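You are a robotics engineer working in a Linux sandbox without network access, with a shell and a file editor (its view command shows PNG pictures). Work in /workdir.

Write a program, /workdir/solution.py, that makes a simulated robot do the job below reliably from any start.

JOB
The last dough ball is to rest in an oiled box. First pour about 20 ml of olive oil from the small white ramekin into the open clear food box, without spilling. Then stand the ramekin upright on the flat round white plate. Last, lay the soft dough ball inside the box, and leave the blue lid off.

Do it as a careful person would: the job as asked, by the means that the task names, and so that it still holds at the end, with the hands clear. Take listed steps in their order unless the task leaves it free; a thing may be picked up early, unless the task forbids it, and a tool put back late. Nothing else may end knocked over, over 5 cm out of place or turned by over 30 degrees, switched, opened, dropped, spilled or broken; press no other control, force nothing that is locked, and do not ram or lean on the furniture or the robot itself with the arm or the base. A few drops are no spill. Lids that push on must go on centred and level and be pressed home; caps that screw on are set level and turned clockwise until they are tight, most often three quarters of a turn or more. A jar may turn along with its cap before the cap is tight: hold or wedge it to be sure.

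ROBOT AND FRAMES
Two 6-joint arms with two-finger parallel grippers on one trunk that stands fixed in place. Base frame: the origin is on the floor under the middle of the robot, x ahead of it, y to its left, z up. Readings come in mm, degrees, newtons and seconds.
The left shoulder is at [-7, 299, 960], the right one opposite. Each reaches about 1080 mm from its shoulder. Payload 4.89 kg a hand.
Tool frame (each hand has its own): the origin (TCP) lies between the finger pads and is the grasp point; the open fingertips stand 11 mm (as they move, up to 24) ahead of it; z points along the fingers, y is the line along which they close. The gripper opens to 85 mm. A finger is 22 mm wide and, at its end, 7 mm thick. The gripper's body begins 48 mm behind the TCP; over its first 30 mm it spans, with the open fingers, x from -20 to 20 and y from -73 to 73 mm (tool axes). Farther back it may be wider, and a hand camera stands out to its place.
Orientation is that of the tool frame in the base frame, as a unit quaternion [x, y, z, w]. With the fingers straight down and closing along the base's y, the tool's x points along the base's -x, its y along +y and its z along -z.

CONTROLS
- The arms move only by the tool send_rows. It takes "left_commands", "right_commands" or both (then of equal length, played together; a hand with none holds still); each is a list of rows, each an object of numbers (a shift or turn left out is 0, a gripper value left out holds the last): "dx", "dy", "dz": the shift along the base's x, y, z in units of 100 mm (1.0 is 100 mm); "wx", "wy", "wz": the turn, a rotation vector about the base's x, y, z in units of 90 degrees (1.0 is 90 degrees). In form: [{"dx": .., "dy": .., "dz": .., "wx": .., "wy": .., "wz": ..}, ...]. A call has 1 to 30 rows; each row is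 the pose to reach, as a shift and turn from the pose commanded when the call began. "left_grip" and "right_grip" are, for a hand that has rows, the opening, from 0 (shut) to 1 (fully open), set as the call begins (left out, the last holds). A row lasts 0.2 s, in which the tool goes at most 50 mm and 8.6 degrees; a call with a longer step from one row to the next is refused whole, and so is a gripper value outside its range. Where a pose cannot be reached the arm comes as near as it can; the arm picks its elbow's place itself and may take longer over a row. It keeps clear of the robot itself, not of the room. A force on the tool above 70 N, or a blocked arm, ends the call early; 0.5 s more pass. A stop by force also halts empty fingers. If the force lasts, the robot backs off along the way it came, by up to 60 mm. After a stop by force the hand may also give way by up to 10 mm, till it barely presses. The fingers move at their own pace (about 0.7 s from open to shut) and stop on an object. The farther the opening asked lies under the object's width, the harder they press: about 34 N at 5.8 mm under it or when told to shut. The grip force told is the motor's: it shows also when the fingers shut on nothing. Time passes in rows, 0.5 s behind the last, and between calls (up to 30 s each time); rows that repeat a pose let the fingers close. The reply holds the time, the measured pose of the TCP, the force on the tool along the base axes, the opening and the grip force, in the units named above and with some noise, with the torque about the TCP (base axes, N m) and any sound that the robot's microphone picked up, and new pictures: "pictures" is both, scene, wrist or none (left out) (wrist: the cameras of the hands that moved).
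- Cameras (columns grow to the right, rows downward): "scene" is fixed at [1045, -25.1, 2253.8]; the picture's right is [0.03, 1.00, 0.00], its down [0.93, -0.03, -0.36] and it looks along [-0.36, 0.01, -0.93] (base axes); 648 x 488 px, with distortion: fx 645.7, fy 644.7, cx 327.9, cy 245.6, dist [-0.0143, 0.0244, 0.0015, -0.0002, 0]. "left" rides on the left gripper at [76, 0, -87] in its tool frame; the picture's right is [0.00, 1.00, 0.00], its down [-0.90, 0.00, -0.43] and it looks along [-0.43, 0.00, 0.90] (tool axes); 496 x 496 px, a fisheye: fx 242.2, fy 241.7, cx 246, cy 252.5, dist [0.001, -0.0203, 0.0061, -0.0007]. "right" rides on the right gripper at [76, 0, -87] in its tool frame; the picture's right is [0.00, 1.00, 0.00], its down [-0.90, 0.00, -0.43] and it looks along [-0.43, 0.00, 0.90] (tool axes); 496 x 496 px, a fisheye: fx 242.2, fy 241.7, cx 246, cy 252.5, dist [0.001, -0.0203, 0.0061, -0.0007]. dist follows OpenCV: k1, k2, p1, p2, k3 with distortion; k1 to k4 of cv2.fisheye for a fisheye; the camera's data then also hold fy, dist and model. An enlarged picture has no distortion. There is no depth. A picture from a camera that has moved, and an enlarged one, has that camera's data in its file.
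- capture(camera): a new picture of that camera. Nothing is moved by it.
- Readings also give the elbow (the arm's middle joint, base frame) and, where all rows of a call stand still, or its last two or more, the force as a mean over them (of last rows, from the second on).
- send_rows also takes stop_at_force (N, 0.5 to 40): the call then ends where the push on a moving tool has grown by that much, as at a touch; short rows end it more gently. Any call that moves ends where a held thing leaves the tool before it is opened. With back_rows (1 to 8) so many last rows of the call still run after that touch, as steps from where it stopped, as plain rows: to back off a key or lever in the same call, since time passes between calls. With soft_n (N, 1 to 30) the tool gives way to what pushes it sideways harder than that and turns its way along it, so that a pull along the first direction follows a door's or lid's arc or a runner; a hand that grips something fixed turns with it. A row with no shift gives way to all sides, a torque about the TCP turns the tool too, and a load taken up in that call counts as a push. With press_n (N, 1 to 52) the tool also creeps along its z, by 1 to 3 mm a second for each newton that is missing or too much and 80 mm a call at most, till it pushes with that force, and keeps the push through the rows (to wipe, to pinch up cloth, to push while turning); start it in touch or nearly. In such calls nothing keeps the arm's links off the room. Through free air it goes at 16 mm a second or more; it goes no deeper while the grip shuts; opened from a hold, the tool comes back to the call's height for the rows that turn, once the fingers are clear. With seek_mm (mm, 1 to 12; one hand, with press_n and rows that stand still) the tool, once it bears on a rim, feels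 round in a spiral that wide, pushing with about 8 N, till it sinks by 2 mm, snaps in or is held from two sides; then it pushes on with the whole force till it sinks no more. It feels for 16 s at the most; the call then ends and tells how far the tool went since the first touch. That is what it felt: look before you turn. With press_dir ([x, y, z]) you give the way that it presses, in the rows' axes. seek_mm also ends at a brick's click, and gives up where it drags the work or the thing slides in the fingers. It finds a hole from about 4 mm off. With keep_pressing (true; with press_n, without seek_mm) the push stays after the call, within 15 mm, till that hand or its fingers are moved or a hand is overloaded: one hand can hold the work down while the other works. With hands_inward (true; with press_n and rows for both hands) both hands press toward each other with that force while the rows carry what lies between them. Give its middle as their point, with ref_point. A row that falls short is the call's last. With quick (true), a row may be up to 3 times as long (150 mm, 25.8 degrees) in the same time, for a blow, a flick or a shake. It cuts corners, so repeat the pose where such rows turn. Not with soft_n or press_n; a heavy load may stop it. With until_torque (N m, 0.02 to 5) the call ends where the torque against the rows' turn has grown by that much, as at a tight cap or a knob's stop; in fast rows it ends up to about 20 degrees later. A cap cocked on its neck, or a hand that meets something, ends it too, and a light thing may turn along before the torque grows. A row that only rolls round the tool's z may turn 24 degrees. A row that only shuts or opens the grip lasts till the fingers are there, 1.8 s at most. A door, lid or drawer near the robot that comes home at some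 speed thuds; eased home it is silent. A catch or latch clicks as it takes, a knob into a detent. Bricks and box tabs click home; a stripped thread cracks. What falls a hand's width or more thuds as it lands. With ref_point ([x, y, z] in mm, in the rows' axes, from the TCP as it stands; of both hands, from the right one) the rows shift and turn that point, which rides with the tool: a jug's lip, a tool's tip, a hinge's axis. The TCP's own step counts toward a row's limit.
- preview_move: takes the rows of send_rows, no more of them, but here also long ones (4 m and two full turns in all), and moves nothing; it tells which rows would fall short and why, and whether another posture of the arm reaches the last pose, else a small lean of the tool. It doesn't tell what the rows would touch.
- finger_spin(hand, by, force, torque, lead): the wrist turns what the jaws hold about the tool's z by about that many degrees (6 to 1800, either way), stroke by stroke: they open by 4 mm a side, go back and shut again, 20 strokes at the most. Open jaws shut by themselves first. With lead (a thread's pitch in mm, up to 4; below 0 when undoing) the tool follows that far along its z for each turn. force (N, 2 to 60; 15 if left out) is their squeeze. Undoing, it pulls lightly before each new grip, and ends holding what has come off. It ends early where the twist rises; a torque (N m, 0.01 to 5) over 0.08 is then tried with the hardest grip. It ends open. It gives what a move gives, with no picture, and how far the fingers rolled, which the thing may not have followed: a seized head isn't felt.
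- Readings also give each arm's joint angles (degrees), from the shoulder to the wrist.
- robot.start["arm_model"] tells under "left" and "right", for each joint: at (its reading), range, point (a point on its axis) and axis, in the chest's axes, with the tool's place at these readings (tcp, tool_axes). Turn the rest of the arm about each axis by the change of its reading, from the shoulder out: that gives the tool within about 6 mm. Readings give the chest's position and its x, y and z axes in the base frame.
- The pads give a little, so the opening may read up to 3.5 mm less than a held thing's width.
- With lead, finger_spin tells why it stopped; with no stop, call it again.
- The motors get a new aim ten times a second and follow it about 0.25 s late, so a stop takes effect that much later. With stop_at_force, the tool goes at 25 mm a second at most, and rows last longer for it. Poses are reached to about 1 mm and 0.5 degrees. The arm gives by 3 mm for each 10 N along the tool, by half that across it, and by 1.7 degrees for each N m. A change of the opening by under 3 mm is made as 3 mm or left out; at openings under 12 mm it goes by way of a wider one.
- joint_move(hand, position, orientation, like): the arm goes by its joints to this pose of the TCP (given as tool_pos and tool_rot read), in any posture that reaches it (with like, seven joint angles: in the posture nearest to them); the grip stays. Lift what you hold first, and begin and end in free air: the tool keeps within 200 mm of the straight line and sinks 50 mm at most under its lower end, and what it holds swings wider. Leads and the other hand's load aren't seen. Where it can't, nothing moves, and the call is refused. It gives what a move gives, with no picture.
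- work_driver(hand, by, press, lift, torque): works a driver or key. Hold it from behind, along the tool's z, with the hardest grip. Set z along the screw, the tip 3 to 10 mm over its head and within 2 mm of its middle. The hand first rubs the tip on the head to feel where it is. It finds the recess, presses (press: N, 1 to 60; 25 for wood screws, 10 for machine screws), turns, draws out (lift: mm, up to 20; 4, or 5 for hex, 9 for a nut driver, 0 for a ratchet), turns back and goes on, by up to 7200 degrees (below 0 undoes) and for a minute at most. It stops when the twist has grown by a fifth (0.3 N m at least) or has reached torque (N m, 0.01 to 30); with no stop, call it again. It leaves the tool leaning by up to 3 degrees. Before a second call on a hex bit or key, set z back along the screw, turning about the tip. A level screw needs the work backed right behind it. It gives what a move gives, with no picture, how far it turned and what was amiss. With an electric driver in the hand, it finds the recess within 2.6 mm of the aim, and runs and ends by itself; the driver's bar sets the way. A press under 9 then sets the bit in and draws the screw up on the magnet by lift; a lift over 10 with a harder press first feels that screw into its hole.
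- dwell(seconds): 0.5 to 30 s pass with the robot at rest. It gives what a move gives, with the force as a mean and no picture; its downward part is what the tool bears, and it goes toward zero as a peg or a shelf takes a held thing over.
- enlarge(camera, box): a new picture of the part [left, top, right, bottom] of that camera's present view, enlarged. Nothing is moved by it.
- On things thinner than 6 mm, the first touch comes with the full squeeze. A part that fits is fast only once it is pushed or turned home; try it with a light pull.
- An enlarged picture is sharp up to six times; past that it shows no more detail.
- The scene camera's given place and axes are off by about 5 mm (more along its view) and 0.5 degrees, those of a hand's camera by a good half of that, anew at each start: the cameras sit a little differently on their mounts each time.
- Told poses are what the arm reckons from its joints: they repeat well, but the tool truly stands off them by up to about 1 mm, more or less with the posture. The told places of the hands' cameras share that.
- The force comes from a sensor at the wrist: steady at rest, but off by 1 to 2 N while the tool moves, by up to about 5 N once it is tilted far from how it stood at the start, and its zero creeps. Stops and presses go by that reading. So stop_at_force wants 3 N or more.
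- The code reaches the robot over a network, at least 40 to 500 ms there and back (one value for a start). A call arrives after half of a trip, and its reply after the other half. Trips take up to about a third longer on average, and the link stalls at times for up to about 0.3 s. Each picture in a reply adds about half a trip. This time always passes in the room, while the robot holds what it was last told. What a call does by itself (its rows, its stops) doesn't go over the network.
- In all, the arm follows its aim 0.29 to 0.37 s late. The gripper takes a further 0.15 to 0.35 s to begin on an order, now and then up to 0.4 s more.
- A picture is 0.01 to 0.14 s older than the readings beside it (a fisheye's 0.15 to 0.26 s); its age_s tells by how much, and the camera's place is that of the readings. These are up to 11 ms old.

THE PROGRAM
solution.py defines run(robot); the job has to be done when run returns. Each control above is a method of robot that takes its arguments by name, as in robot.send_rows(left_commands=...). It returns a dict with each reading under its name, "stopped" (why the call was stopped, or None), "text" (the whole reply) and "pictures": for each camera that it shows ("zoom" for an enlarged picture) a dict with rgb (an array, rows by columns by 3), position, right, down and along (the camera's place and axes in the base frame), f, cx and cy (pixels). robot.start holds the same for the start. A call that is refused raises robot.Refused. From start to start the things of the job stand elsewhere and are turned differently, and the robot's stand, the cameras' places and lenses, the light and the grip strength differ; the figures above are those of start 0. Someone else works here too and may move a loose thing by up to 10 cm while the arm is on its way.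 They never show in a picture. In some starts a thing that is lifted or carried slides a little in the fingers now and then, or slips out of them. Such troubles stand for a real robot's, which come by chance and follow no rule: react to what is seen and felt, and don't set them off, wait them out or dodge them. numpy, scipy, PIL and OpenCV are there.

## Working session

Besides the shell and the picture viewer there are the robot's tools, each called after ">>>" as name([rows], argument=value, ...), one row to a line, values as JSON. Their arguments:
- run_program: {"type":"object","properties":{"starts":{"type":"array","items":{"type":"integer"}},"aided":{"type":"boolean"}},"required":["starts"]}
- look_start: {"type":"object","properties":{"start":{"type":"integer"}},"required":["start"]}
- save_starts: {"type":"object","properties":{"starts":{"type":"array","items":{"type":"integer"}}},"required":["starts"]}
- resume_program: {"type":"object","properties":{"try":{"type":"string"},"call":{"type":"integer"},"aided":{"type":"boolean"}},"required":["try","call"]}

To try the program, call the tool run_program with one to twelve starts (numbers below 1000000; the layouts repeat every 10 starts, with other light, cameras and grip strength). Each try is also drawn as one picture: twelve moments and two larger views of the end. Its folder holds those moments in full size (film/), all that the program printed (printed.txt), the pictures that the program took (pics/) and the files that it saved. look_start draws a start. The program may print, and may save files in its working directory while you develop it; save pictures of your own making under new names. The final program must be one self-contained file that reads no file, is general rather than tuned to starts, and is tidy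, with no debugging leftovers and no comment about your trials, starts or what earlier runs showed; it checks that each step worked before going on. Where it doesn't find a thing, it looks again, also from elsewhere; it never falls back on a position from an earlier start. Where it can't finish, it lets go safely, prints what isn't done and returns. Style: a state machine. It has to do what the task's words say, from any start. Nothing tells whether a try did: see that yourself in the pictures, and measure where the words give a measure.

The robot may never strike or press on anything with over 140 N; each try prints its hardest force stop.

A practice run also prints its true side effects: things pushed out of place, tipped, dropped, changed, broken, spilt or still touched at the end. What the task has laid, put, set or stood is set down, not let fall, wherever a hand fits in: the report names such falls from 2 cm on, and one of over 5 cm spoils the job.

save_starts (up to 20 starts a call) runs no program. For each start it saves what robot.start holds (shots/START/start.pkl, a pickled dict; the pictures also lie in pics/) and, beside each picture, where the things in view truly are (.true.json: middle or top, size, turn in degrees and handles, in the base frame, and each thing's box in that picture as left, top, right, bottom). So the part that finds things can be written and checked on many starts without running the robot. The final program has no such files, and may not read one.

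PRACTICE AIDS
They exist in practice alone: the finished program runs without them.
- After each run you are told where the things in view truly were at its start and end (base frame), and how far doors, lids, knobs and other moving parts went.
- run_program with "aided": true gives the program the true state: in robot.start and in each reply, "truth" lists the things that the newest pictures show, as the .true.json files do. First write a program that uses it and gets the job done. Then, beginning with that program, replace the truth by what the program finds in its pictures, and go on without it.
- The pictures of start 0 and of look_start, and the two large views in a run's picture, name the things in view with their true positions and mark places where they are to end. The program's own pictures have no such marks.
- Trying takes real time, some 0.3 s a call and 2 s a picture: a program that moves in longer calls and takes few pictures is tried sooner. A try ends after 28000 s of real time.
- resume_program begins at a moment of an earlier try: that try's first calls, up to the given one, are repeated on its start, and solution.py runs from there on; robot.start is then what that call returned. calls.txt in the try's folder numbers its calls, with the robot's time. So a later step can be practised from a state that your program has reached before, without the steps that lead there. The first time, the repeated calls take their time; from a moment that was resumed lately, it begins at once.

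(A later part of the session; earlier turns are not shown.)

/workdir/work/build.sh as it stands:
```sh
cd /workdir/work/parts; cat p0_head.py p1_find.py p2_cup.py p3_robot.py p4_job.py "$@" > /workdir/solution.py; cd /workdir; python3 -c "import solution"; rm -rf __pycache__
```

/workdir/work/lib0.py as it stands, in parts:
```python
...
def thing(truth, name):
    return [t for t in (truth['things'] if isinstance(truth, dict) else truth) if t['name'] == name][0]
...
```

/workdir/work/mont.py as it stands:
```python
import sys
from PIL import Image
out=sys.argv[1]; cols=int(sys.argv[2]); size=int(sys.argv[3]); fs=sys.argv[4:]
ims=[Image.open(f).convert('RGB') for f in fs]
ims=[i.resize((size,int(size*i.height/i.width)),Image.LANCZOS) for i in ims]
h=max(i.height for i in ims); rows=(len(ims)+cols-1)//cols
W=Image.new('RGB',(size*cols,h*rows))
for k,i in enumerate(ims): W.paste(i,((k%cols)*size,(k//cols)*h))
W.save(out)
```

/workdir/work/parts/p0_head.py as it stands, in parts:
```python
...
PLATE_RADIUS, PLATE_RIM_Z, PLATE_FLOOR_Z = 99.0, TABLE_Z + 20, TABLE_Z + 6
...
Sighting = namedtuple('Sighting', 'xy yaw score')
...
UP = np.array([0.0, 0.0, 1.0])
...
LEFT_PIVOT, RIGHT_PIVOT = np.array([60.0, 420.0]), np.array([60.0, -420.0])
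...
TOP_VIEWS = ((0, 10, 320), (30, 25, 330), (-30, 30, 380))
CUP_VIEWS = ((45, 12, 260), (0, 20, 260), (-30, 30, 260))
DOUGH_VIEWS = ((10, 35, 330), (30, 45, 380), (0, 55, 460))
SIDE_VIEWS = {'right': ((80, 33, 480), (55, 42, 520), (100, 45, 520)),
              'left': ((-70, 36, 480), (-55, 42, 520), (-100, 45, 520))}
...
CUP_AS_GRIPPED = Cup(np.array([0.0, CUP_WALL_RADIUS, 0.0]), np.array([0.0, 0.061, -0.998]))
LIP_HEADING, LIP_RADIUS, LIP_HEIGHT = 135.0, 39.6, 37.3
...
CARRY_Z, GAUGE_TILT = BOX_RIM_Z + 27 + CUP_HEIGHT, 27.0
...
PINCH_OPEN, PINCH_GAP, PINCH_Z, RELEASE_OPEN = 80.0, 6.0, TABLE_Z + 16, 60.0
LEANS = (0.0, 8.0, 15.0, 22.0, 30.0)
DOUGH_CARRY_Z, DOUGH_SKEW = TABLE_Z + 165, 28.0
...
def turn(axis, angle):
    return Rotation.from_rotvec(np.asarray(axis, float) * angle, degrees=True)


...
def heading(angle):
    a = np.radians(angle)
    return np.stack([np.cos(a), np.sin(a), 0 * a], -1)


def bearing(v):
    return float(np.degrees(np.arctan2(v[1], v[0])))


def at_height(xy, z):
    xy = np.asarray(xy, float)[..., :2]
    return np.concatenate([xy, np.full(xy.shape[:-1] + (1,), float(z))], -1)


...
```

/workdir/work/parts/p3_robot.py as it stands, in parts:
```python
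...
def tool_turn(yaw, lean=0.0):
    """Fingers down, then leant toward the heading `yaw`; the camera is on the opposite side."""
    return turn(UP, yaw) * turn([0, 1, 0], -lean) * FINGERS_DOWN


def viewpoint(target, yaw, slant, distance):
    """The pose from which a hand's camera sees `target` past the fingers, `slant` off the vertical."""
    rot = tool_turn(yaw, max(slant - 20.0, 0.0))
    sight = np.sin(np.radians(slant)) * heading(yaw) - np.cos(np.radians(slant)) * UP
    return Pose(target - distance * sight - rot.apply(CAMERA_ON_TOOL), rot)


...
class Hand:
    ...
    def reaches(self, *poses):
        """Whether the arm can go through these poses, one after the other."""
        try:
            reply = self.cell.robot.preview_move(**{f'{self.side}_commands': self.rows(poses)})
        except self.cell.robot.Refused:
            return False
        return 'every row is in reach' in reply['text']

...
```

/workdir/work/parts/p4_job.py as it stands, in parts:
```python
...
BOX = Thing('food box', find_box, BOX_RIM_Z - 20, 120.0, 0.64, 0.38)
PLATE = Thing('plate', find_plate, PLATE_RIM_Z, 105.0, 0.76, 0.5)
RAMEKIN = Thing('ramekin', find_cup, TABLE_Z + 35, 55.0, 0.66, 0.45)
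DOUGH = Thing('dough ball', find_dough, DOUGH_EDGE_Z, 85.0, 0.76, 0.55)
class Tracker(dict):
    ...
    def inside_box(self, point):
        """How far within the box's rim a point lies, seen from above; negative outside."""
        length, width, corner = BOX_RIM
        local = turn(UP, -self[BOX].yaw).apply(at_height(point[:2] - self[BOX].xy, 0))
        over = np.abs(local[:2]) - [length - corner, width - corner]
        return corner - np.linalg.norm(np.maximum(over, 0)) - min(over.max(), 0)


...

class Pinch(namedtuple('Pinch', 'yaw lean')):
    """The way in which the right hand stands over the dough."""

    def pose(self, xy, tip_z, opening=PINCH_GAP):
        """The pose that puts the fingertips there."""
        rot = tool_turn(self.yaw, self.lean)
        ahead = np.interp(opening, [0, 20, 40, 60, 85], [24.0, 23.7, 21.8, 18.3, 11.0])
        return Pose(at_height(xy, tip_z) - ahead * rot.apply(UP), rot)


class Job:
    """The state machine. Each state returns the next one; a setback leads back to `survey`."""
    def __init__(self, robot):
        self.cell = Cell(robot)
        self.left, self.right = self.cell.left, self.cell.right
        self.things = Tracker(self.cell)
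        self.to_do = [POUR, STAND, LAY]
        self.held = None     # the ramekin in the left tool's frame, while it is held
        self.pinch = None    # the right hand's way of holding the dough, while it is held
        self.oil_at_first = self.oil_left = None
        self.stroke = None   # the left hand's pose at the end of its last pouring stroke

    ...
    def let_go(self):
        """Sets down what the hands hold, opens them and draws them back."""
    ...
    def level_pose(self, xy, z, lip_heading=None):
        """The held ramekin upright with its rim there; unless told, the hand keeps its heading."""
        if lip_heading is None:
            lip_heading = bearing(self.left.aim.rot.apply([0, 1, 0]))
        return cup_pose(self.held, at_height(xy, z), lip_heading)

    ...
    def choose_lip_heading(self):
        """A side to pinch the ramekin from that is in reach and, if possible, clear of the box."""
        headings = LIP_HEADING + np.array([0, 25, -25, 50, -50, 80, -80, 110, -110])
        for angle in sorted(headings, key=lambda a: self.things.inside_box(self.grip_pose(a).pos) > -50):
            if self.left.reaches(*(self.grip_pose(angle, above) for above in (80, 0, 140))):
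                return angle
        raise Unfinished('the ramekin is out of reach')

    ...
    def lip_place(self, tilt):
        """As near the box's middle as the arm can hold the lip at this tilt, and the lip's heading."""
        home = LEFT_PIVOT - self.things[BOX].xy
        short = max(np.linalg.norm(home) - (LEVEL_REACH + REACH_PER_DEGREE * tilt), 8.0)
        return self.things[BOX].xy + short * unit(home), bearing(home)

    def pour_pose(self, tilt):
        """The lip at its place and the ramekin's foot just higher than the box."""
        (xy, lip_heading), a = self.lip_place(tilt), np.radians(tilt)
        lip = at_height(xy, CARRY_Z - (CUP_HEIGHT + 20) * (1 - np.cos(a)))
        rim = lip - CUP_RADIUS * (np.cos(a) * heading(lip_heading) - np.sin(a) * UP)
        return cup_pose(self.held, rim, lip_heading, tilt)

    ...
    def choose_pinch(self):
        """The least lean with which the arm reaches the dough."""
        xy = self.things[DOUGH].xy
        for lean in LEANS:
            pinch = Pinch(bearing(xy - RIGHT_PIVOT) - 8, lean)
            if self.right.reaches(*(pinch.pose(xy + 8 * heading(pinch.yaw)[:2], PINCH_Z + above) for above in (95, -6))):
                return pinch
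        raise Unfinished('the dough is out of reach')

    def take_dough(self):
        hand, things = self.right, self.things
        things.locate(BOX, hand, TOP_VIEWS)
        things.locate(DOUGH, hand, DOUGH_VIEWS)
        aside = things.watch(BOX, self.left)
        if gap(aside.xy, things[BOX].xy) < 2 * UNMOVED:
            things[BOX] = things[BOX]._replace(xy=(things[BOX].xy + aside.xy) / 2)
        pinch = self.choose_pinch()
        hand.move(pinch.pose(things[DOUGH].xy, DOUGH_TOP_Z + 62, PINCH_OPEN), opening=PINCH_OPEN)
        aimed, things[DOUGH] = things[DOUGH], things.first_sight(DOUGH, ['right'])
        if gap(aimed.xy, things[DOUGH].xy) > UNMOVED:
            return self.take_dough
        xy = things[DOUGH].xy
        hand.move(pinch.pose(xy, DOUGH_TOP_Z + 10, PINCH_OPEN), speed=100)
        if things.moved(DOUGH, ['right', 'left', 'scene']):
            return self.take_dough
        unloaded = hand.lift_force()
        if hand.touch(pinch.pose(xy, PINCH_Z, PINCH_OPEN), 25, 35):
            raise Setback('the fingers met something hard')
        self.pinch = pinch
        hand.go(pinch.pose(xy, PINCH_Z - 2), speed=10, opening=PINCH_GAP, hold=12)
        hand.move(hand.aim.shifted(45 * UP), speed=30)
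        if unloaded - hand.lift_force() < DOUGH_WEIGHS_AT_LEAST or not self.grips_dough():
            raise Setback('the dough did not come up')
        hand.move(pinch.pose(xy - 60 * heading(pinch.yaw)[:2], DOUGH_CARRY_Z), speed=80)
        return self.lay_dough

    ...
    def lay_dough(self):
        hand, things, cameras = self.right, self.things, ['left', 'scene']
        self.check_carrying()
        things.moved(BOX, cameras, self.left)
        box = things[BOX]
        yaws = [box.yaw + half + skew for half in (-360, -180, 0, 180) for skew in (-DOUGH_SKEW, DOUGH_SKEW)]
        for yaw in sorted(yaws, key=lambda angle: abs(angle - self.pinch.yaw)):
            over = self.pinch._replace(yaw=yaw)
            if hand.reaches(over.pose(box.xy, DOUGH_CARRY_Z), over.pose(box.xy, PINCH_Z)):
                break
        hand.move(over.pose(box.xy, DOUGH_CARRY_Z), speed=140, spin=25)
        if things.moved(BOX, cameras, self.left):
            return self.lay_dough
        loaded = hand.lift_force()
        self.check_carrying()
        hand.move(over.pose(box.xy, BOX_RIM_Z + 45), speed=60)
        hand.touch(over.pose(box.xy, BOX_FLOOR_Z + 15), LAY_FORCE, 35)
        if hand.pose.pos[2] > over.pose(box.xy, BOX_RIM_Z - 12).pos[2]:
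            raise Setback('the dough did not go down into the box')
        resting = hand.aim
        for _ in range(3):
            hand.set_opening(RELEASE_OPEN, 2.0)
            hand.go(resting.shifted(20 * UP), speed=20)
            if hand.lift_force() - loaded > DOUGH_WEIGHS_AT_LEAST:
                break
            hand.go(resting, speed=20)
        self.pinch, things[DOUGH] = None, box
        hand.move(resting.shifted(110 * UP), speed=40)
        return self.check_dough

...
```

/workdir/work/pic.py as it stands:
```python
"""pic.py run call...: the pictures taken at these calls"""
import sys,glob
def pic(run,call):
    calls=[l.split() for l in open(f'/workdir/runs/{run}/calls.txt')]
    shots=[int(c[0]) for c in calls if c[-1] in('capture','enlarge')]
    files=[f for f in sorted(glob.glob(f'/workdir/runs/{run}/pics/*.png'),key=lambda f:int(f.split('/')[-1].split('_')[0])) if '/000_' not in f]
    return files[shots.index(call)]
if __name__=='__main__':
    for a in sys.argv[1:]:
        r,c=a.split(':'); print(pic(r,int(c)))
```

```bash
cd /workdir; for n in 3 7; do echo "-- $n"; grep -E "INJECT|MOVED|None|==|spot (food box|plate)|unreach" runs/020_start$n/log.txt | sed -n '/INJECT/,$p' | cut -c1-60 | paste -sd';' | sed 's/spot //g; s/food //g' | cut -c1-1900; done; python3 work/mont.py work/m0.png 4 400 $(for r in 019_start0 020_start1 020_start9 020_start3; do ls runs/$r/pics/*.png | tail -1; done; for r in 019_start0 020_start1 020_start9 020_start3; do python3 work/pic.py $r:$(sed -n '/== lay_dough/,$p' runs/$r/log.txt | grep "spot food box left" | tail -1 | cut -d' ' -f1); done)
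```

```text
-- 3
41 INJECT box;45 box right [ 685.2 -151.6] 82.4 0.85;45 MOVED box;45 == carry_to_box;46 box right [ 685.2 -151.4] 82.4 0.86;50 box right [ 685.2 -150.2] 82.2 0.58;50 == gauge_oil;54 == pour;59 box right [ 684.6 -151.1] 83.1 0.62;63 == gauge_oil;69 == stand_ramekin;70 plate scene [633.3 325.6] 0.2 0.99;70 INJECT plate;75 plate scene [634.1 325.3] -1.7 0.79;75 MOVED plate;75 == stand_ramekin;76 plate scene [633.9 324.3] 0.2 0.79;81 plate scene [632.4 324.8] 1.0 0.51;84 plate scene [630.2 327. ] 0.8 0.68;88 == check_ramekin;92 plate left [631.8 327.2] 0.9 0.99;95 == take_dough;98 box right [ 685.4 -150. ] 82.3 0.96;104 box left [ 688.1 -146.2] 82.8 0.83;105   unreachable right [ 939.6 -281.   933.9];120 == lay_dough;121 box left [ 688.2 -146.3] 82.2 0.85;121 INJECT box2;125 box left [ 687.6 -145.7] 82.8 0.76;125 MOVED box;125 == lay_dough;126 box left [ 687.4 -146. ] 82.2 0.74;130 box left [ 687.6 -145.4] 82.8 0.59;139 == check_dough;143 box right [ 687.  -148.9] 82.2 0.93;146 == let_go
-- 7
25 INJECT cup;28 == take_ramekin;48 == carry_to_box;49 box right [ 547.8 -252.4] 9.7 0.85;49 INJECT box;53 box right [ 548.4 -252.1] 9.4 0.71;53 MOVED box;53 == carry_to_box;54 box right [ 548.2 -252.5] 9.4 0.70;58 box right [ 546.9 -253.1] 10.5 0.66;58 == gauge_oil;62 == pour;67 box right [ 548.6 -252.6] 9.9 0.65;71 == gauge_oil;77 == stand_ramekin;78 plate scene [528.6 200.6] -0.1 0.99;78 INJECT plate;83 plate scene None;84 plate left None;85 plate right [530.5 200.7] 0.6 0.93;85 MOVED plate;85 == stand_ramekin;86 plate scene None;87 plate left [522.4 199. ] -1.4 0.77;92 plate scene [528.3 198.2] 0.5 0.57;95 plate scene None;96 plate left [522.6 198.9] 1.4 0.61;100 == check_ramekin;104 plate left [525.7 200.8] 0.9 0.99;107 == take_dough;110 box right [ 549.  -253.7]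 10.1 0.97;116 box left [ 548.5 -251.6] 10.4 0.95;117 INJECT dough;120 == take_dough;124 box right [ 548.9 -253.5] 9.9 0.97;130 box left [ 548.5 -251.5] 10.4 0.95;145 == lay_dough;146 box left [ 548.1 -251.6] 10.4 0.94;146 INJECT box2;150 box left [ 547.3 -250. ] 9.4 0.68;150 MOVED box;150 == lay_dough;151 box left [ 547.3 -249.9] 9.8 0.64;155 box left [ 548.3 -249.4] 10.4 0.69;164 == check_dough;168 box right [ 549.1 -253.6] 10.1 0.94;171 == let_go
```

View /workdir/work/m0.png

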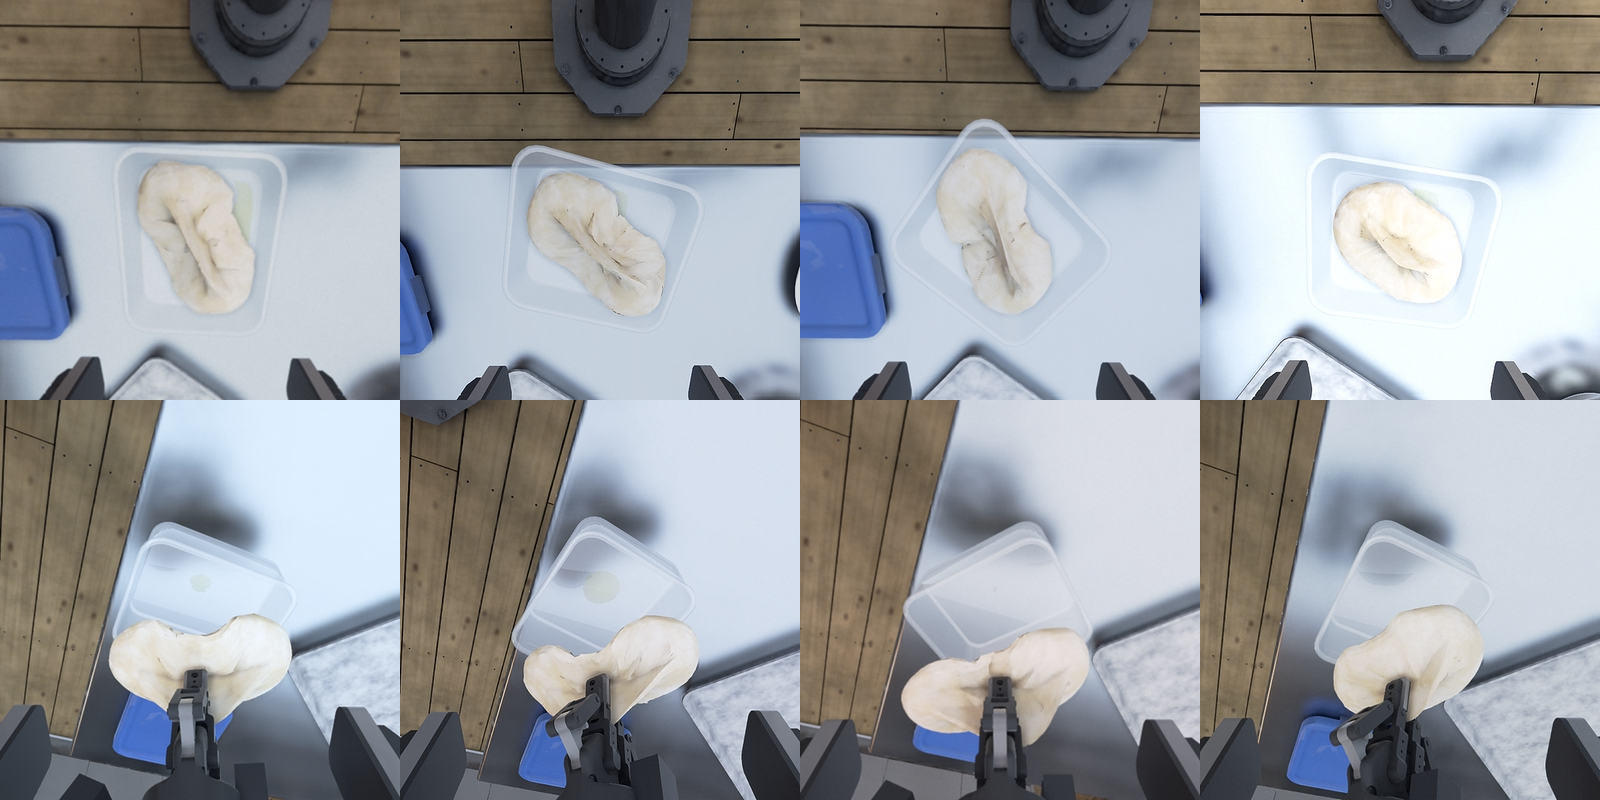

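```bash
cd /workdir/work; cat > sub.py <<'E'
def sub(p,*pairs):
    s=open(p).read()
    for a,b in pairs:
        assert s.count(a)==1,(a,s.count(a))
        s=s.replace(a,b)
    open(p,'w').write(s)
E
python3 - <<'E'
from sub import sub
sub('parts/p4_job.py',
("105.0, 0.76, 0.5)","105.0, 0.76, 0.42)"),
('''class Pinch(namedtuple('Pinch', 'yaw lean')):
    """The way in which the right hand stands over the dough."""
''','''class Pinch(namedtuple('Pinch', 'yaw lean roll')):
    """How the right hand stands over the dough: leant toward `yaw`, then rolled about its fingers."""
'''),
("        rot = tool_turn(self.yaw, self.lean)\n","        rot = tool_turn(self.yaw, self.lean) * turn(UP, -self.roll)\n"),
('''        """The least lean with which the arm reaches the dough."""
        xy = self.things[DOUGH].xy
        for lean in LEANS:
            pinch = Pinch(bearing(xy - RIGHT_PIVOT) - 8, lean)
            if self.right.reaches(*(pinch.pose(xy + 8 * heading(pinch.yaw)[:2], PINCH_Z + above) for above in (95, -6))):
                return pinch
''','''        """The least lean that reaches the dough. Dough that a pinch has made oval is pinched lengthwise."""
        dough = self.things[DOUGH]
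        yaw = bearing(dough.xy - RIGHT_PIVOT) - 8
        roll = (dough.yaw - yaw) % 180 - 90 if self.dough_pinched else 0.0
        for lean in LEANS:
            pinch = Pinch(yaw, lean, roll if lean < 10 else 0.0)
            if self.right.reaches(*(pinch.pose(dough.xy + 8 * heading(yaw)[:2], PINCH_Z + z) for z in (95, -6))):
                return pinch
'''),
("        self.pinch = pinch\n","        self.pinch, self.dough_pinched = pinch, True\n"),
("        self.oil_at_first = self.oil_left = None\n","        self.dough_pinched = False\n        self.oil_at_first = self.oil_left = None\n"),
("        yaws = [box.yaw + half + skew for half in (-360, -180, 0, 180) for skew in (-DOUGH_SKEW, DOUGH_SKEW)]\n",
 "        yaws = [box.yaw - self.pinch.roll + half + skew\n                for half in (-360, -180, 0, 180) for skew in (-DOUGH_SKEW, DOUGH_SKEW)]\n"),
)
E
cat > parts/reach.py <<'E'


def run(robot):
    job = Job(robot); L, R, T = job.left, job.right, job.things
    job.let_go(); job.held = CUP_AS_GRIPPED
    def first(hand, thing, views):
        for i, v in enumerate(views):
            if hand.reaches(viewpoint(at_height(T[thing].xy, thing.z), *v)): return str(i)
        return 'X'
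    def table(name, thing, xs, ys, f):
        print(name, 'y =', list(ys))
        for x in xs:
            row = []
            for y in ys:
                T[thing] = Sighting(np.array([x, y], float), 30.0, 1); row.append(f())
            print(' ', x, ' '.join(r.ljust(12) for r in row))
    T[BOX] = Sighting(np.array([0, -900.]), 0, 1)
    def cup():
        try: h = '%d' % job.choose_lip_heading()
        except Unfinished: h = 'X'
        return first(L, RAMEKIN, CUP_VIEWS) + ' ' + h
    table('cup', RAMEKIN, (520, 680, 780, 840), (-140, -30, 100, 320), cup)
    def plate():
        h = next((str(a) for a in LIP_HEADING + np.array([0, 25, -25, 50, -50]) if L.reaches(*(job.level_pose(T[PLATE].xy, z, a) for z in (CARRY_Z, PLATE_RIM_Z)))), 'X')
        return first(L, PLATE, TOP_VIEWS) + first(L, PLATE, CUP_VIEWS) + ' ' + h
    table('plate', PLATE, (480, 620, 750), (80, 300, 550), plate)
    def box():
        p = ''.join('+' if L.reaches(job.pour_pose(0), job.pour_pose(t)) else 'X' for t in (0.1, 27, 39, 58))
        d = '+' if R.reaches(Pinch(0, 8, 0).pose(T[BOX].xy, DOUGH_CARRY_Z), Pinch(0, 8, 0).pose(T[BOX].xy, PINCH_Z)) else 'X'
        return first(R, BOX, TOP_VIEWS) + first(R, BOX, SIDE_VIEWS['right']) + first(L, BOX, SIDE_VIEWS['left']) + p + d + '%d' % T.inside_box(job.lip_place(39)[0])
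    table('box', BOX, (480, 600, 700, 785), (-355, -250, -120, 30), box)
    def dough():
        try: h = '%d' % job.choose_pinch().lean
        except Unfinished: h = 'X'
        return first(R, DOUGH, DOUGH_VIEWS) + ' ' + h
    table('dough', DOUGH, (735, 900, 970, 1035), (-380, -230, -80), dough)
E
sh build.sh reach.py
```

```text
(no output)
```

>>> run_program(starts=[0])

```text
start 0: the program ran to its end; ended at 71 s after 297 calls; force stops 0; side effects: none; picture: runs/021_start0/film.png
truly, at the start (base frame, mm): oil ramekin middle [679.0, 12.0, 923.0], turned 70.0 degrees; food box middle [607.0, -184.0, 934.0], turned -2.0 degrees; side plate middle [650.0, 230.0, 910.0], turned -90.0 degrees; dough ball middle [885.0, -229.0, 917.0]
truly, at the end (base frame, mm): oil ramekin middle [679.0, 12.0, 923.0], turned 70.0 degrees; food box middle [607.0, -184.0, 934.0], turned -2.0 degrees; side plate middle [650.0, 230.0, 910.0], turned -90.0 degrees; dough ball middle [885.0, -229.0, 917.0]; lid middle [650.0, -450.0, 918.0], turned -90.0 degrees
cup y = [-140, -30, 100, 320]
  520 0 135        0 135        0 135        0 135       
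  680 1 55         0 135        0 135        0 135       
  780 2 X          1 245        0 135        0 135       
  840 X X          2 X          1 55         0 135       
plate y = [80, 300, 550]
  480 00 135.0     00 135.0     00 135.0    
  620 00 135.0     00 135.0     00 135.0    
  750 00 135.0     00 135.0     00 135.0    
box y = [-355, -250, -120, 30]
  480 000XXXX+66   000+++++66   000+++++66   000+++++67  
  600 000+++++45   000+++++66   000+++++66   000+++++67  
  700 001+++++-13  000+++++63   000+++++67   100+++++67  
  785 001+++++-67  001+++++6    100+++++67   110+++++67  
dough y = [-380, -230, -80]
  735 0 0          0 0          0 0         
  900 0 0          0 8          0 15        
  970 0 15         0 15         0 22        
  1035 0 30         0 30         1 X
```

```bash
cd /workdir; ls work work/parts runs | head -100; wc -l work/parts/*.py; cat work/build.sh
```

```text
runs:
002_start0
003_start0
004_start0
004_start1
004_start4
004_start6
005_start0
006_start0
006_start1
006_start10
006_start11
006_start2
006_start3
006_start4
006_start5
006_start6
006_start7
007_start0
007_start10
008_start0
008_start21
008_start22
008_start23
008_start24
008_start25
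008_start26
008_start27
008_start28
008_start29
009_start24
012_start0
012_start1
012_start2
012_start3
012_start5
012_start7
013_start0
014_start9
015_start30
015_start31
015_start32
015_start33
015_start34
015_start35
015_start36
015_start37
015_start38
015_start39
016_start0
017_start40
017_start41
017_start42
017_start43
017_start44
017_start45
018_start40
018_start42
018_start44
018_start46
018_start47
018_start48
018_start49
018_start50
018_start51
018_start52
019_start0
020_start1
020_start2
020_start3
020_start4
020_start5
020_start6
020_start7
020_start8
020_start9
021_start0

work:
a.png
boxo.py
build.sh
calcup.py
expo.py
fit0.py
lib0.py
log.txt
m0.png
m1.png
m2.png
m3.png
mont.py
obox.py
parts
parts_draft
pic.py
prof.py
sub.py
tbox2.py
tbox3.py
   47 work/parts/dev.py
   81 work/parts/inject.py
  175 work/parts/p0_head.py
  145 work/parts/p1_find.py
  161 work/parts/p2_cup.py
  173 work/parts/p3_robot.py
  483 work/parts/p4_job.py
   36 work/parts/reach.py
 1301 total
cd /workdir/work/parts; cat p0_head.py p1_find.py p2_cup.py p3_robot.py p4_job.py "$@" > /workdir/solution.py; cd /workdir; python3 -c "import solution"; rm -rf __pycache__
```

```bash
cd /workdir; cat work/parts/p0_head.py work/parts/p1_find.py
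```

```text
"""Oil a food box from a ramekin, stand the ramekin on a plate, lay a dough ball in the box.

Lengths are in mm, angles in degrees and volumes in ml, all in the robot's base frame.
"""
from collections import Counter, namedtuple
from itertools import chain

import cv2
import numpy as np
from scipy import fft, ndimage
from scipy.optimize import brentq, least_squares, minimize
from scipy.spatial.transform import Rotation

OIL_WANTED, OIL_SHORT_AT_MOST = 20.0, 1.5
MOST_VISITS = 8  # of one state

# The table and the things on it.
TABLE_Z = 900.0
TABLE_MIDDLE, TABLE_HALF = (760.0, 0.0), (400.0, 700.0)
BOX_RIM_Z, BOX_FLOOR_Z = TABLE_Z + 68, TABLE_Z + 3
BOX_RIM, BOX_FLOOR = (87.0, 74.7, 22.5), (81.0, 68.2, 21.0)  # half length, half width, corner
PLATE_RADIUS, PLATE_RIM_Z, PLATE_FLOOR_Z = 99.0, TABLE_Z + 20, TABLE_Z + 6
DOUGH_RADIUS, DOUGH_EDGE_Z, DOUGH_TOP_Z = 68.0, TABLE_Z + 17, TABLE_Z + 38
DOUGH_ONCE_PINCHED = (80.0, 55.0, 55.0)
OFF_MIDDLE_AT_MOST = 32.0  # for the ramekin on the plate and for the dough in the box

# The ramekin, with heights counted from the top of its rim.
CUP_HEIGHT, CUP_RADIUS, CUP_WALL_RADIUS = 46.0, 44.5, 41.5
CUP_FLOOR, CUP_BORE, CUP_STEP = -38.0, 38.1, -10.3

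# Its visible circular edges. `side` is the span of the circle that shows (1 faces the camera, -1 is
# farthest), `bright` and `warm` tell how the picture changes across the edge, going outward.
# The first four show against the ramekin itself, whatever lies behind it.
Edge = namedtuple('Edge', 'radius height rounding side bright warm')
CUP_EDGES = (
    Edge(41.4, -2.6, -1.5, (0.25, 1.0), 1, 0),     # near rim, inside
    Edge(43.9, -2.9, 0.0, (0.6, 1.0), -1, 0),      # near rim, outside
    Edge(40.0, -1.0, 0.0, (-1.0, -0.15), 1, 0),    # far rim, inside
    Edge(37.9, -9.1, 0.0, (-1.0, -0.15), 1, 0),    # step in the far wall
    Edge(43.0, -1.5, 1.5, (-1.0, 0.45), 0.3, -2),  # far rim, outside
    Edge(38.1, -46.5, 3.0, (0.82, 1.0), 1, -1),    # foot
)

Sighting = namedtuple('Sighting', 'xy yaw score')
Cup = namedtuple('Cup', 'rim axis')

# The robot.
UP = np.array([0.0, 0.0, 1.0])
FINGERS_DOWN = Rotation.from_quat([0, 1, 0, 0])
CAMERA_ON_TOOL = np.array([76.0, 0.0, -87.0])
LEFT_PIVOT, RIGHT_PIVOT = np.array([60.0, 420.0]), np.array([60.0, -420.0])
FULL_OPENING, ROW_TIME = 85.0, 0.2
PARK = {'left': (400.0, 380.0, 1260.0), 'right': (400.0, -380.0, 1260.0)}
CRUISE_Z = TABLE_Z + 190

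# Looking: stations are (heading of the line of sight, its slant off the vertical, distance).
MOVED_AT_MOST, UNMOVED = 115.0, 11.0
TOP_VIEWS = ((0, 10, 320), (30, 25, 330), (-30, 30, 380))
CUP_VIEWS = ((45, 12, 260), (0, 20, 260), (-30, 30, 260))
DOUGH_VIEWS = ((10, 35, 330), (30, 45, 380), (0, 55, 460))
SIDE_VIEWS = {'right': ((80, 33, 480), (55, 42, 520), (100, 45, 520)),
              'left': ((-70, 36, 480), (-55, 42, 520), (-100, 45, 520))}

# The ramekin is pinched by its wall from above and tipped away from the fingers.
CUP_OPENING, WALL_OPENINGS = 26.0, (3.0, 11.0)
SLIDE_AT_MOST, SWING_AT_MOST = 10.0, 14.0
CUP_AS_GRIPPED = Cup(np.array([0.0, CUP_WALL_RADIUS, 0.0]), np.array([0.0, 0.061, -0.998]))
LIP_HEADING, LIP_RADIUS, LIP_HEIGHT = 135.0, 39.6, 37.3
LEVEL_REACH, REACH_PER_DEGREE = 740.0, 4.5  # of the lip, when it is tipped toward the shoulder
CARRY_Z, GAUGE_TILT = BOX_RIM_Z + 27 + CUP_HEIGHT, 27.0

# The dough is wider than the gripper, so a fold is pinched up in its middle.
PINCH_OPEN, PINCH_GAP, PINCH_Z, RELEASE_OPEN = 80.0, 6.0, TABLE_Z + 16, 60.0
LEANS = (0.0, 8.0, 15.0, 22.0, 30.0)
DOUGH_CARRY_Z, DOUGH_SKEW = TABLE_Z + 165, 28.0
DOUGH_WEIGHS_AT_LEAST, LAY_FORCE = 1.3, 5.0  # newtons


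def turn(axis, angle):
    return Rotation.from_rotvec(np.asarray(axis, float) * angle, degrees=True)


def unit(v):
    return v / np.linalg.norm(v, axis=-1, keepdims=True)


def heading(angle):
    a = np.radians(angle)
    return np.stack([np.cos(a), np.sin(a), 0 * a], -1)


def bearing(v):
    return float(np.degrees(np.arctan2(v[1], v[0])))


def at_height(xy, z):
    xy = np.asarray(xy, float)[..., :2]
    return np.concatenate([xy, np.full(xy.shape[:-1] + (1,), float(z))], -1)


def gap(a, b):
    return float(np.linalg.norm(np.asarray(a)[:2] - np.asarray(b)[:2]))


def angle_between(a, b):
    return float(np.degrees(np.arccos(np.clip(a @ b, -1, 1))))


def ring(axis, count):
    """Unit vectors all round an axis."""
    first = unit(np.cross(axis, np.eye(3)[np.argmin(np.abs(axis))]))
    angle = np.linspace(0, 2 * np.pi, count, endpoint=False)[:, None]
    return np.cos(angle) * first + np.sin(angle) * np.cross(axis, first)


def blur(image, sigma):
    return cv2.GaussianBlur(image, (0, 0), sigma)


def soft(value, knee):
    """Squashes a response into -1..1, so that faint and strong edges count nearly alike."""
    return value / np.hypot(value, knee)


def sample(image, pixels):
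    return ndimage.map_coordinates(image, [pixels[..., 1], pixels[..., 0]], order=1, mode='nearest')


# ---------------------------------------------------------------- pictures

class View:
    """A picture together with its camera's geometry."""

    def __init__(self, picture):
        self.rgb = picture['rgb'].astype(np.float32)
        self.log = np.log(self.rgb + 4)
        self.size = np.array(self.rgb.shape[1::-1])
        self.origin = np.array(picture['position'], float)
        self.axes = np.array([picture[k] for k in ('right', 'down', 'along')], float)
        self.focal = np.array([picture['f'], picture.get('fy', picture['f'])])
        self.centre = np.array([picture['cx'], picture['cy']])
        self.dist = picture.get('dist')
        self.fisheye = picture.get('model') == 'fisheye'

    def project(self, points):
        x, y, z = np.moveaxis((points - self.origin) @ self.axes.T, -1, 0)
        k = self.dist
        if self.fisheye:
            r = np.hypot(x, y) + 1e-9
            t = np.arctan2(r, z)
            scale = t * np.polyval([k[3], k[2], k[1], k[0], 1], t * t) / r
            u, v = x * scale, y * scale
        else:
            z = np.maximum(z, 1e-3)
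            u, v = x / z, y / z
            if k is not None:
                r2 = np.minimum(u * u + v * v, 1.5)
                scale = np.polyval([k[4], k[1], k[0], 1], r2)
                u, v = (u * scale + 2 * k[2] * u * v + k[3] * (r2 + 2 * u * u),
                        v * scale + 2 * k[3] * u * v + k[2] * (r2 + 2 * v * v))
        return self.centre + self.focal * np.stack([u, v], -1)

    def shows(self, pixels):
        inside = ((pixels >= 1) & (pixels <= self.size - 2)).all(-1)
        if self.fisheye:
            inside &= np.linalg.norm(pixels - self.centre, axis=-1) < 0.52 * self.size[0]
        return inside

    def rays(self, pixels):
        """Lines of sight through pixels of a picture without distortion."""
        return unit(at_height((pixels - self.centre) / self.focal, 1) @ self.axes)

    def on_plane(self, pixels, z):
        rays = self.rays(pixels)
        return self.origin + rays * (z - self.origin[2]) / rays[..., 2:]


# ---------------------------------------------------------------- finding things on the table

class Map:
    """A view redrawn on a level plane round `middle`; rows run along x and columns along y."""

    def __init__(self, view, z, middle, half, cell):
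        self.cell = cell
        half = np.broadcast_to(half, 2)
        axes = [m + np.arange(-h, h + cell / 2, cell) for m, h in zip(middle, half)]
        self.xy = np.stack(np.meshgrid(*axes, indexing='ij'), -1)
        pixels = view.project(at_height(self.xy, z)).astype(np.float32)
        step = np.median(np.linalg.norm(np.diff(pixels, axis=0), axis=-1))
        self.log = cv2.remap(blur(view.log, max(0.4 * step, 0.5)), pixels, None, cv2.INTER_LINEAR,
                             borderMode=cv2.BORDER_REPLICATE)
        self.seen = view.shows(pixels).astype(np.float32)
        self.red, self.blue = self.log[..., 0], self.log[..., 2]
        self.yellow = self.log[..., :2].mean(-1) - self.blue

    def slope(self, image, sigma, knee):
        """Squashed gradient, as two fields."""
        gx, gy = np.gradient(blur(image, sigma / self.cell), self.cell)
        scale = self.seen / np.sqrt(gx * gx + gy * gy + knee * knee)
        return [gx * scale, gy * scale]

    def ridge(self, image, sigma, knee):
        """Squashed curvature, as three fields; bright lines count as positive."""
        gx, gy = np.gradient(blur(image, sigma / self.cell), self.cell)
        (xx, xy), yy = np.gradient(gx, self.cell), np.gradient(gy, self.cell, axis=1)
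        scale = -self.seen / np.sqrt(xx * xx + 2 * xy * xy + yy * yy + knee * knee)
        return [xx * scale, xy * scale, yy * scale]

    def at(self, image, xy):
        return sample(image, (xy - self.xy[0, 0])[..., ::-1] / self.cell)

    def disc(self, image, xy, inner, outer):
        reach = np.linalg.norm(self.xy - xy, axis=-1)
        return image[(reach >= inner) & (reach <= outer)]


def rounded_outline(shape, yaw, count=120):
    """Points and outward normals of a rounded rectangle (or a circle) about the origin."""
    length, width, corner = shape
    normals = heading(np.arange(4)[:, None] * 90 + np.linspace(0, 90, 16))[..., :2]
    hubs = np.array([[1, 1], [-1, 1], [-1, -1], [1, -1]]) * [length - corner, width - corner]
    table = np.concatenate([hubs[:, None] + corner * normals, normals], -1).reshape(-1, 4)
    table = np.concatenate([table, table[:1]])
    way = np.r_[0, np.cumsum(np.linalg.norm(np.diff(table[:, :2], axis=0), axis=1) + 1e-6)]
    even = np.linspace(0, way[-1], count, endpoint=False)
    table = np.stack([np.interp(even, way, column) for column in table.T], -1)
    spin = turn(UP, yaw).as_matrix()[:2, :2]
    return table[:, :2] @ spin.T, table[:, 2:] @ spin.T


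def step_terms(shape, yaw, weight=1.0):
    """Places and weights on the two slope fields for an outline that is brighter inside."""
    points, normals = rounded_outline(shape, yaw)
    return [(points, -weight * n / len(points)) for n in normals.T]


def line_terms(shape, yaw, weight=1.0):
    """Places and weights on the three ridge fields for an outline drawn as a bright line."""
    points, normals = rounded_outline(shape, yaw)
    nx, ny = normals.T
    return [(points, weight * w / len(points)) for w in (nx * nx, 2 * nx * ny, ny * ny)]


def match(plane, fields, terms_at, yaws, near, reach, count=4, allowed=True):
    """The best places of a template within `reach` of `near`, best first."""
    shape = [fft.next_fast_len(n + int(120 / plane.cell), real=True) for n in fields[0].shape]
    spectra = [fft.rfft2(field.astype(np.float32), shape) for field in fields]
    scores = []
    for yaw in yaws:
        total = 0
        for spectrum, (points, weights) in zip(spectra, terms_at(yaw)):
            kernel = np.zeros(shape, np.float32)
            np.add.at(kernel, tuple(np.round(-points / plane.cell).astype(int).T), weights)
            total = total + spectrum * fft.rfft2(kernel)
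        scores.append(fft.irfft2(total, shape)[:fields[0].shape[0], :fields[0].shape[1]])
    best, which = np.max(scores, 0), np.argmax(scores, 0)
    best[~((np.linalg.norm(plane.xy - near, axis=-1) <= reach) & allowed)] = -1

    def misfit(p):
        return -sum(plane.at(field, p[:2] + points) @ weights
                    for field, (points, weights) in zip(fields, terms_at(p[2])))

    found = []
    for _ in range(count):
        cell = np.unravel_index(best.argmax(), best.shape)
        start = np.r_[plane.xy[cell], yaws[which[cell]]]
        fit = minimize(misfit, start, method='Nelder-Mead', options={
            'initial_simplex': start + np.vstack([np.zeros(3), 1.5 * np.eye(3)]),
            'xatol': 0.1, 'fatol': 1e-3, 'maxfev': 120})
        found.append(Sighting(fit.x[:2], float(fit.x[2]), float(-fit.fun)))
        best[np.linalg.norm(plane.xy - start[:2], axis=-1) < 40] = -1
    return sorted(found, key=lambda sighting: -sighting.score)


def search_map(view, z, near, reach, size, cell):
    """A map that covers a thing of radius `size` anywhere within reach of `near`."""
    return Map(view, z, near, np.minimum(reach + size + 10, TABLE_HALF), cell)


def find_box(view, near, reach):
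    """The clear box: a bright rim line, a brighter floor outline below it, and nothing blue."""
    rim, floor = (search_map(view, z, near, reach, 115, 2.0) for z in (BOX_RIM_Z, BOX_FLOOR_Z))
    fields = rim.ridge(rim.red, 2.0, 0.0004) + floor.slope(floor.red, 2.5, 0.0012)

    def terms_at(yaw):
        return line_terms(BOX_RIM, yaw, 0.85) + step_terms(BOX_FLOOR, yaw, 0.15)

    on_table = ndimage.maximum_filter(blur(floor.log.min(-1), 6), 25) > np.percentile(floor.log.min(-1), 90) - 0.4
    for found in match(rim, fields, terms_at, np.arange(0, 180, 3.0), near, reach, allowed=on_table):
        if abs(np.median(floor.disc(floor.yellow, found.xy, 0, 70))) < 0.35:
            yield found


def find_plate(view, near, reach):
    """The plate: a disc of its size that is brighter than what lies round it."""
    plane = search_map(view, PLATE_RIM_Z, near, reach, PLATE_RADIUS, 2.0)
    fields = plane.slope(plane.red, 2.5, 0.002)
    yield from match(plane, fields, lambda yaw: step_terms([PLATE_RADIUS] * 3, 0), [0.0], near, reach)


def find_dough(view, near, reach):
    """The dough: a round or oval patch of its size that is yellower than what lies round it."""
    plane = search_map(view, DOUGH_EDGE_Z, near, reach, DOUGH_RADIUS + 20, 2.0)
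    fields = plane.slope(plane.yellow + 0.3 * plane.red, 6.0, 0.003)
    balls = match(plane, fields, lambda yaw: step_terms([DOUGH_RADIUS] * 3, 0), [0.0], near, reach, 2)
    ovals = match(plane, fields, lambda yaw: step_terms(DOUGH_ONCE_PINCHED, yaw), np.arange(0, 180, 15.0), near, reach, 2)
    yield from sorted(balls + ovals, key=lambda sighting: -sighting.score)


def find_cup(view, near, reach):
    """The upright ramekin: a bright ring round a dark, greenish disc of oil."""
    rim, oil = (search_map(view, TABLE_Z + z, near, reach, CUP_RADIUS + 20, 1.0 if reach < 200 else 2.0)
                for z in (CUP_HEIGHT, CUP_HEIGHT + CUP_FLOOR + 7))
    fields = rim.ridge(rim.red, 2.0, 0.002) + rim.slope(rim.blue, 2.0, 0.02) + oil.slope(oil.blue, 2.0, 0.02)
    terms = (line_terms([CUP_WALL_RADIUS + 0.5] * 3, 0, 0.4)
             + step_terms([LIP_RADIUS] * 3, 0, -0.35) + step_terms([CUP_BORE] * 3, 0, -0.35))
    green = rim.log[..., 1] - rim.blue
    for found in match(rim, fields, lambda yaw: terms, [0.0], near, reach, 8):
        if np.percentile(rim.disc(green, found.xy, 0, 36), 80) - np.median(rim.disc(green, found.xy, 40, 44)) > 0.05:
            yield found
```

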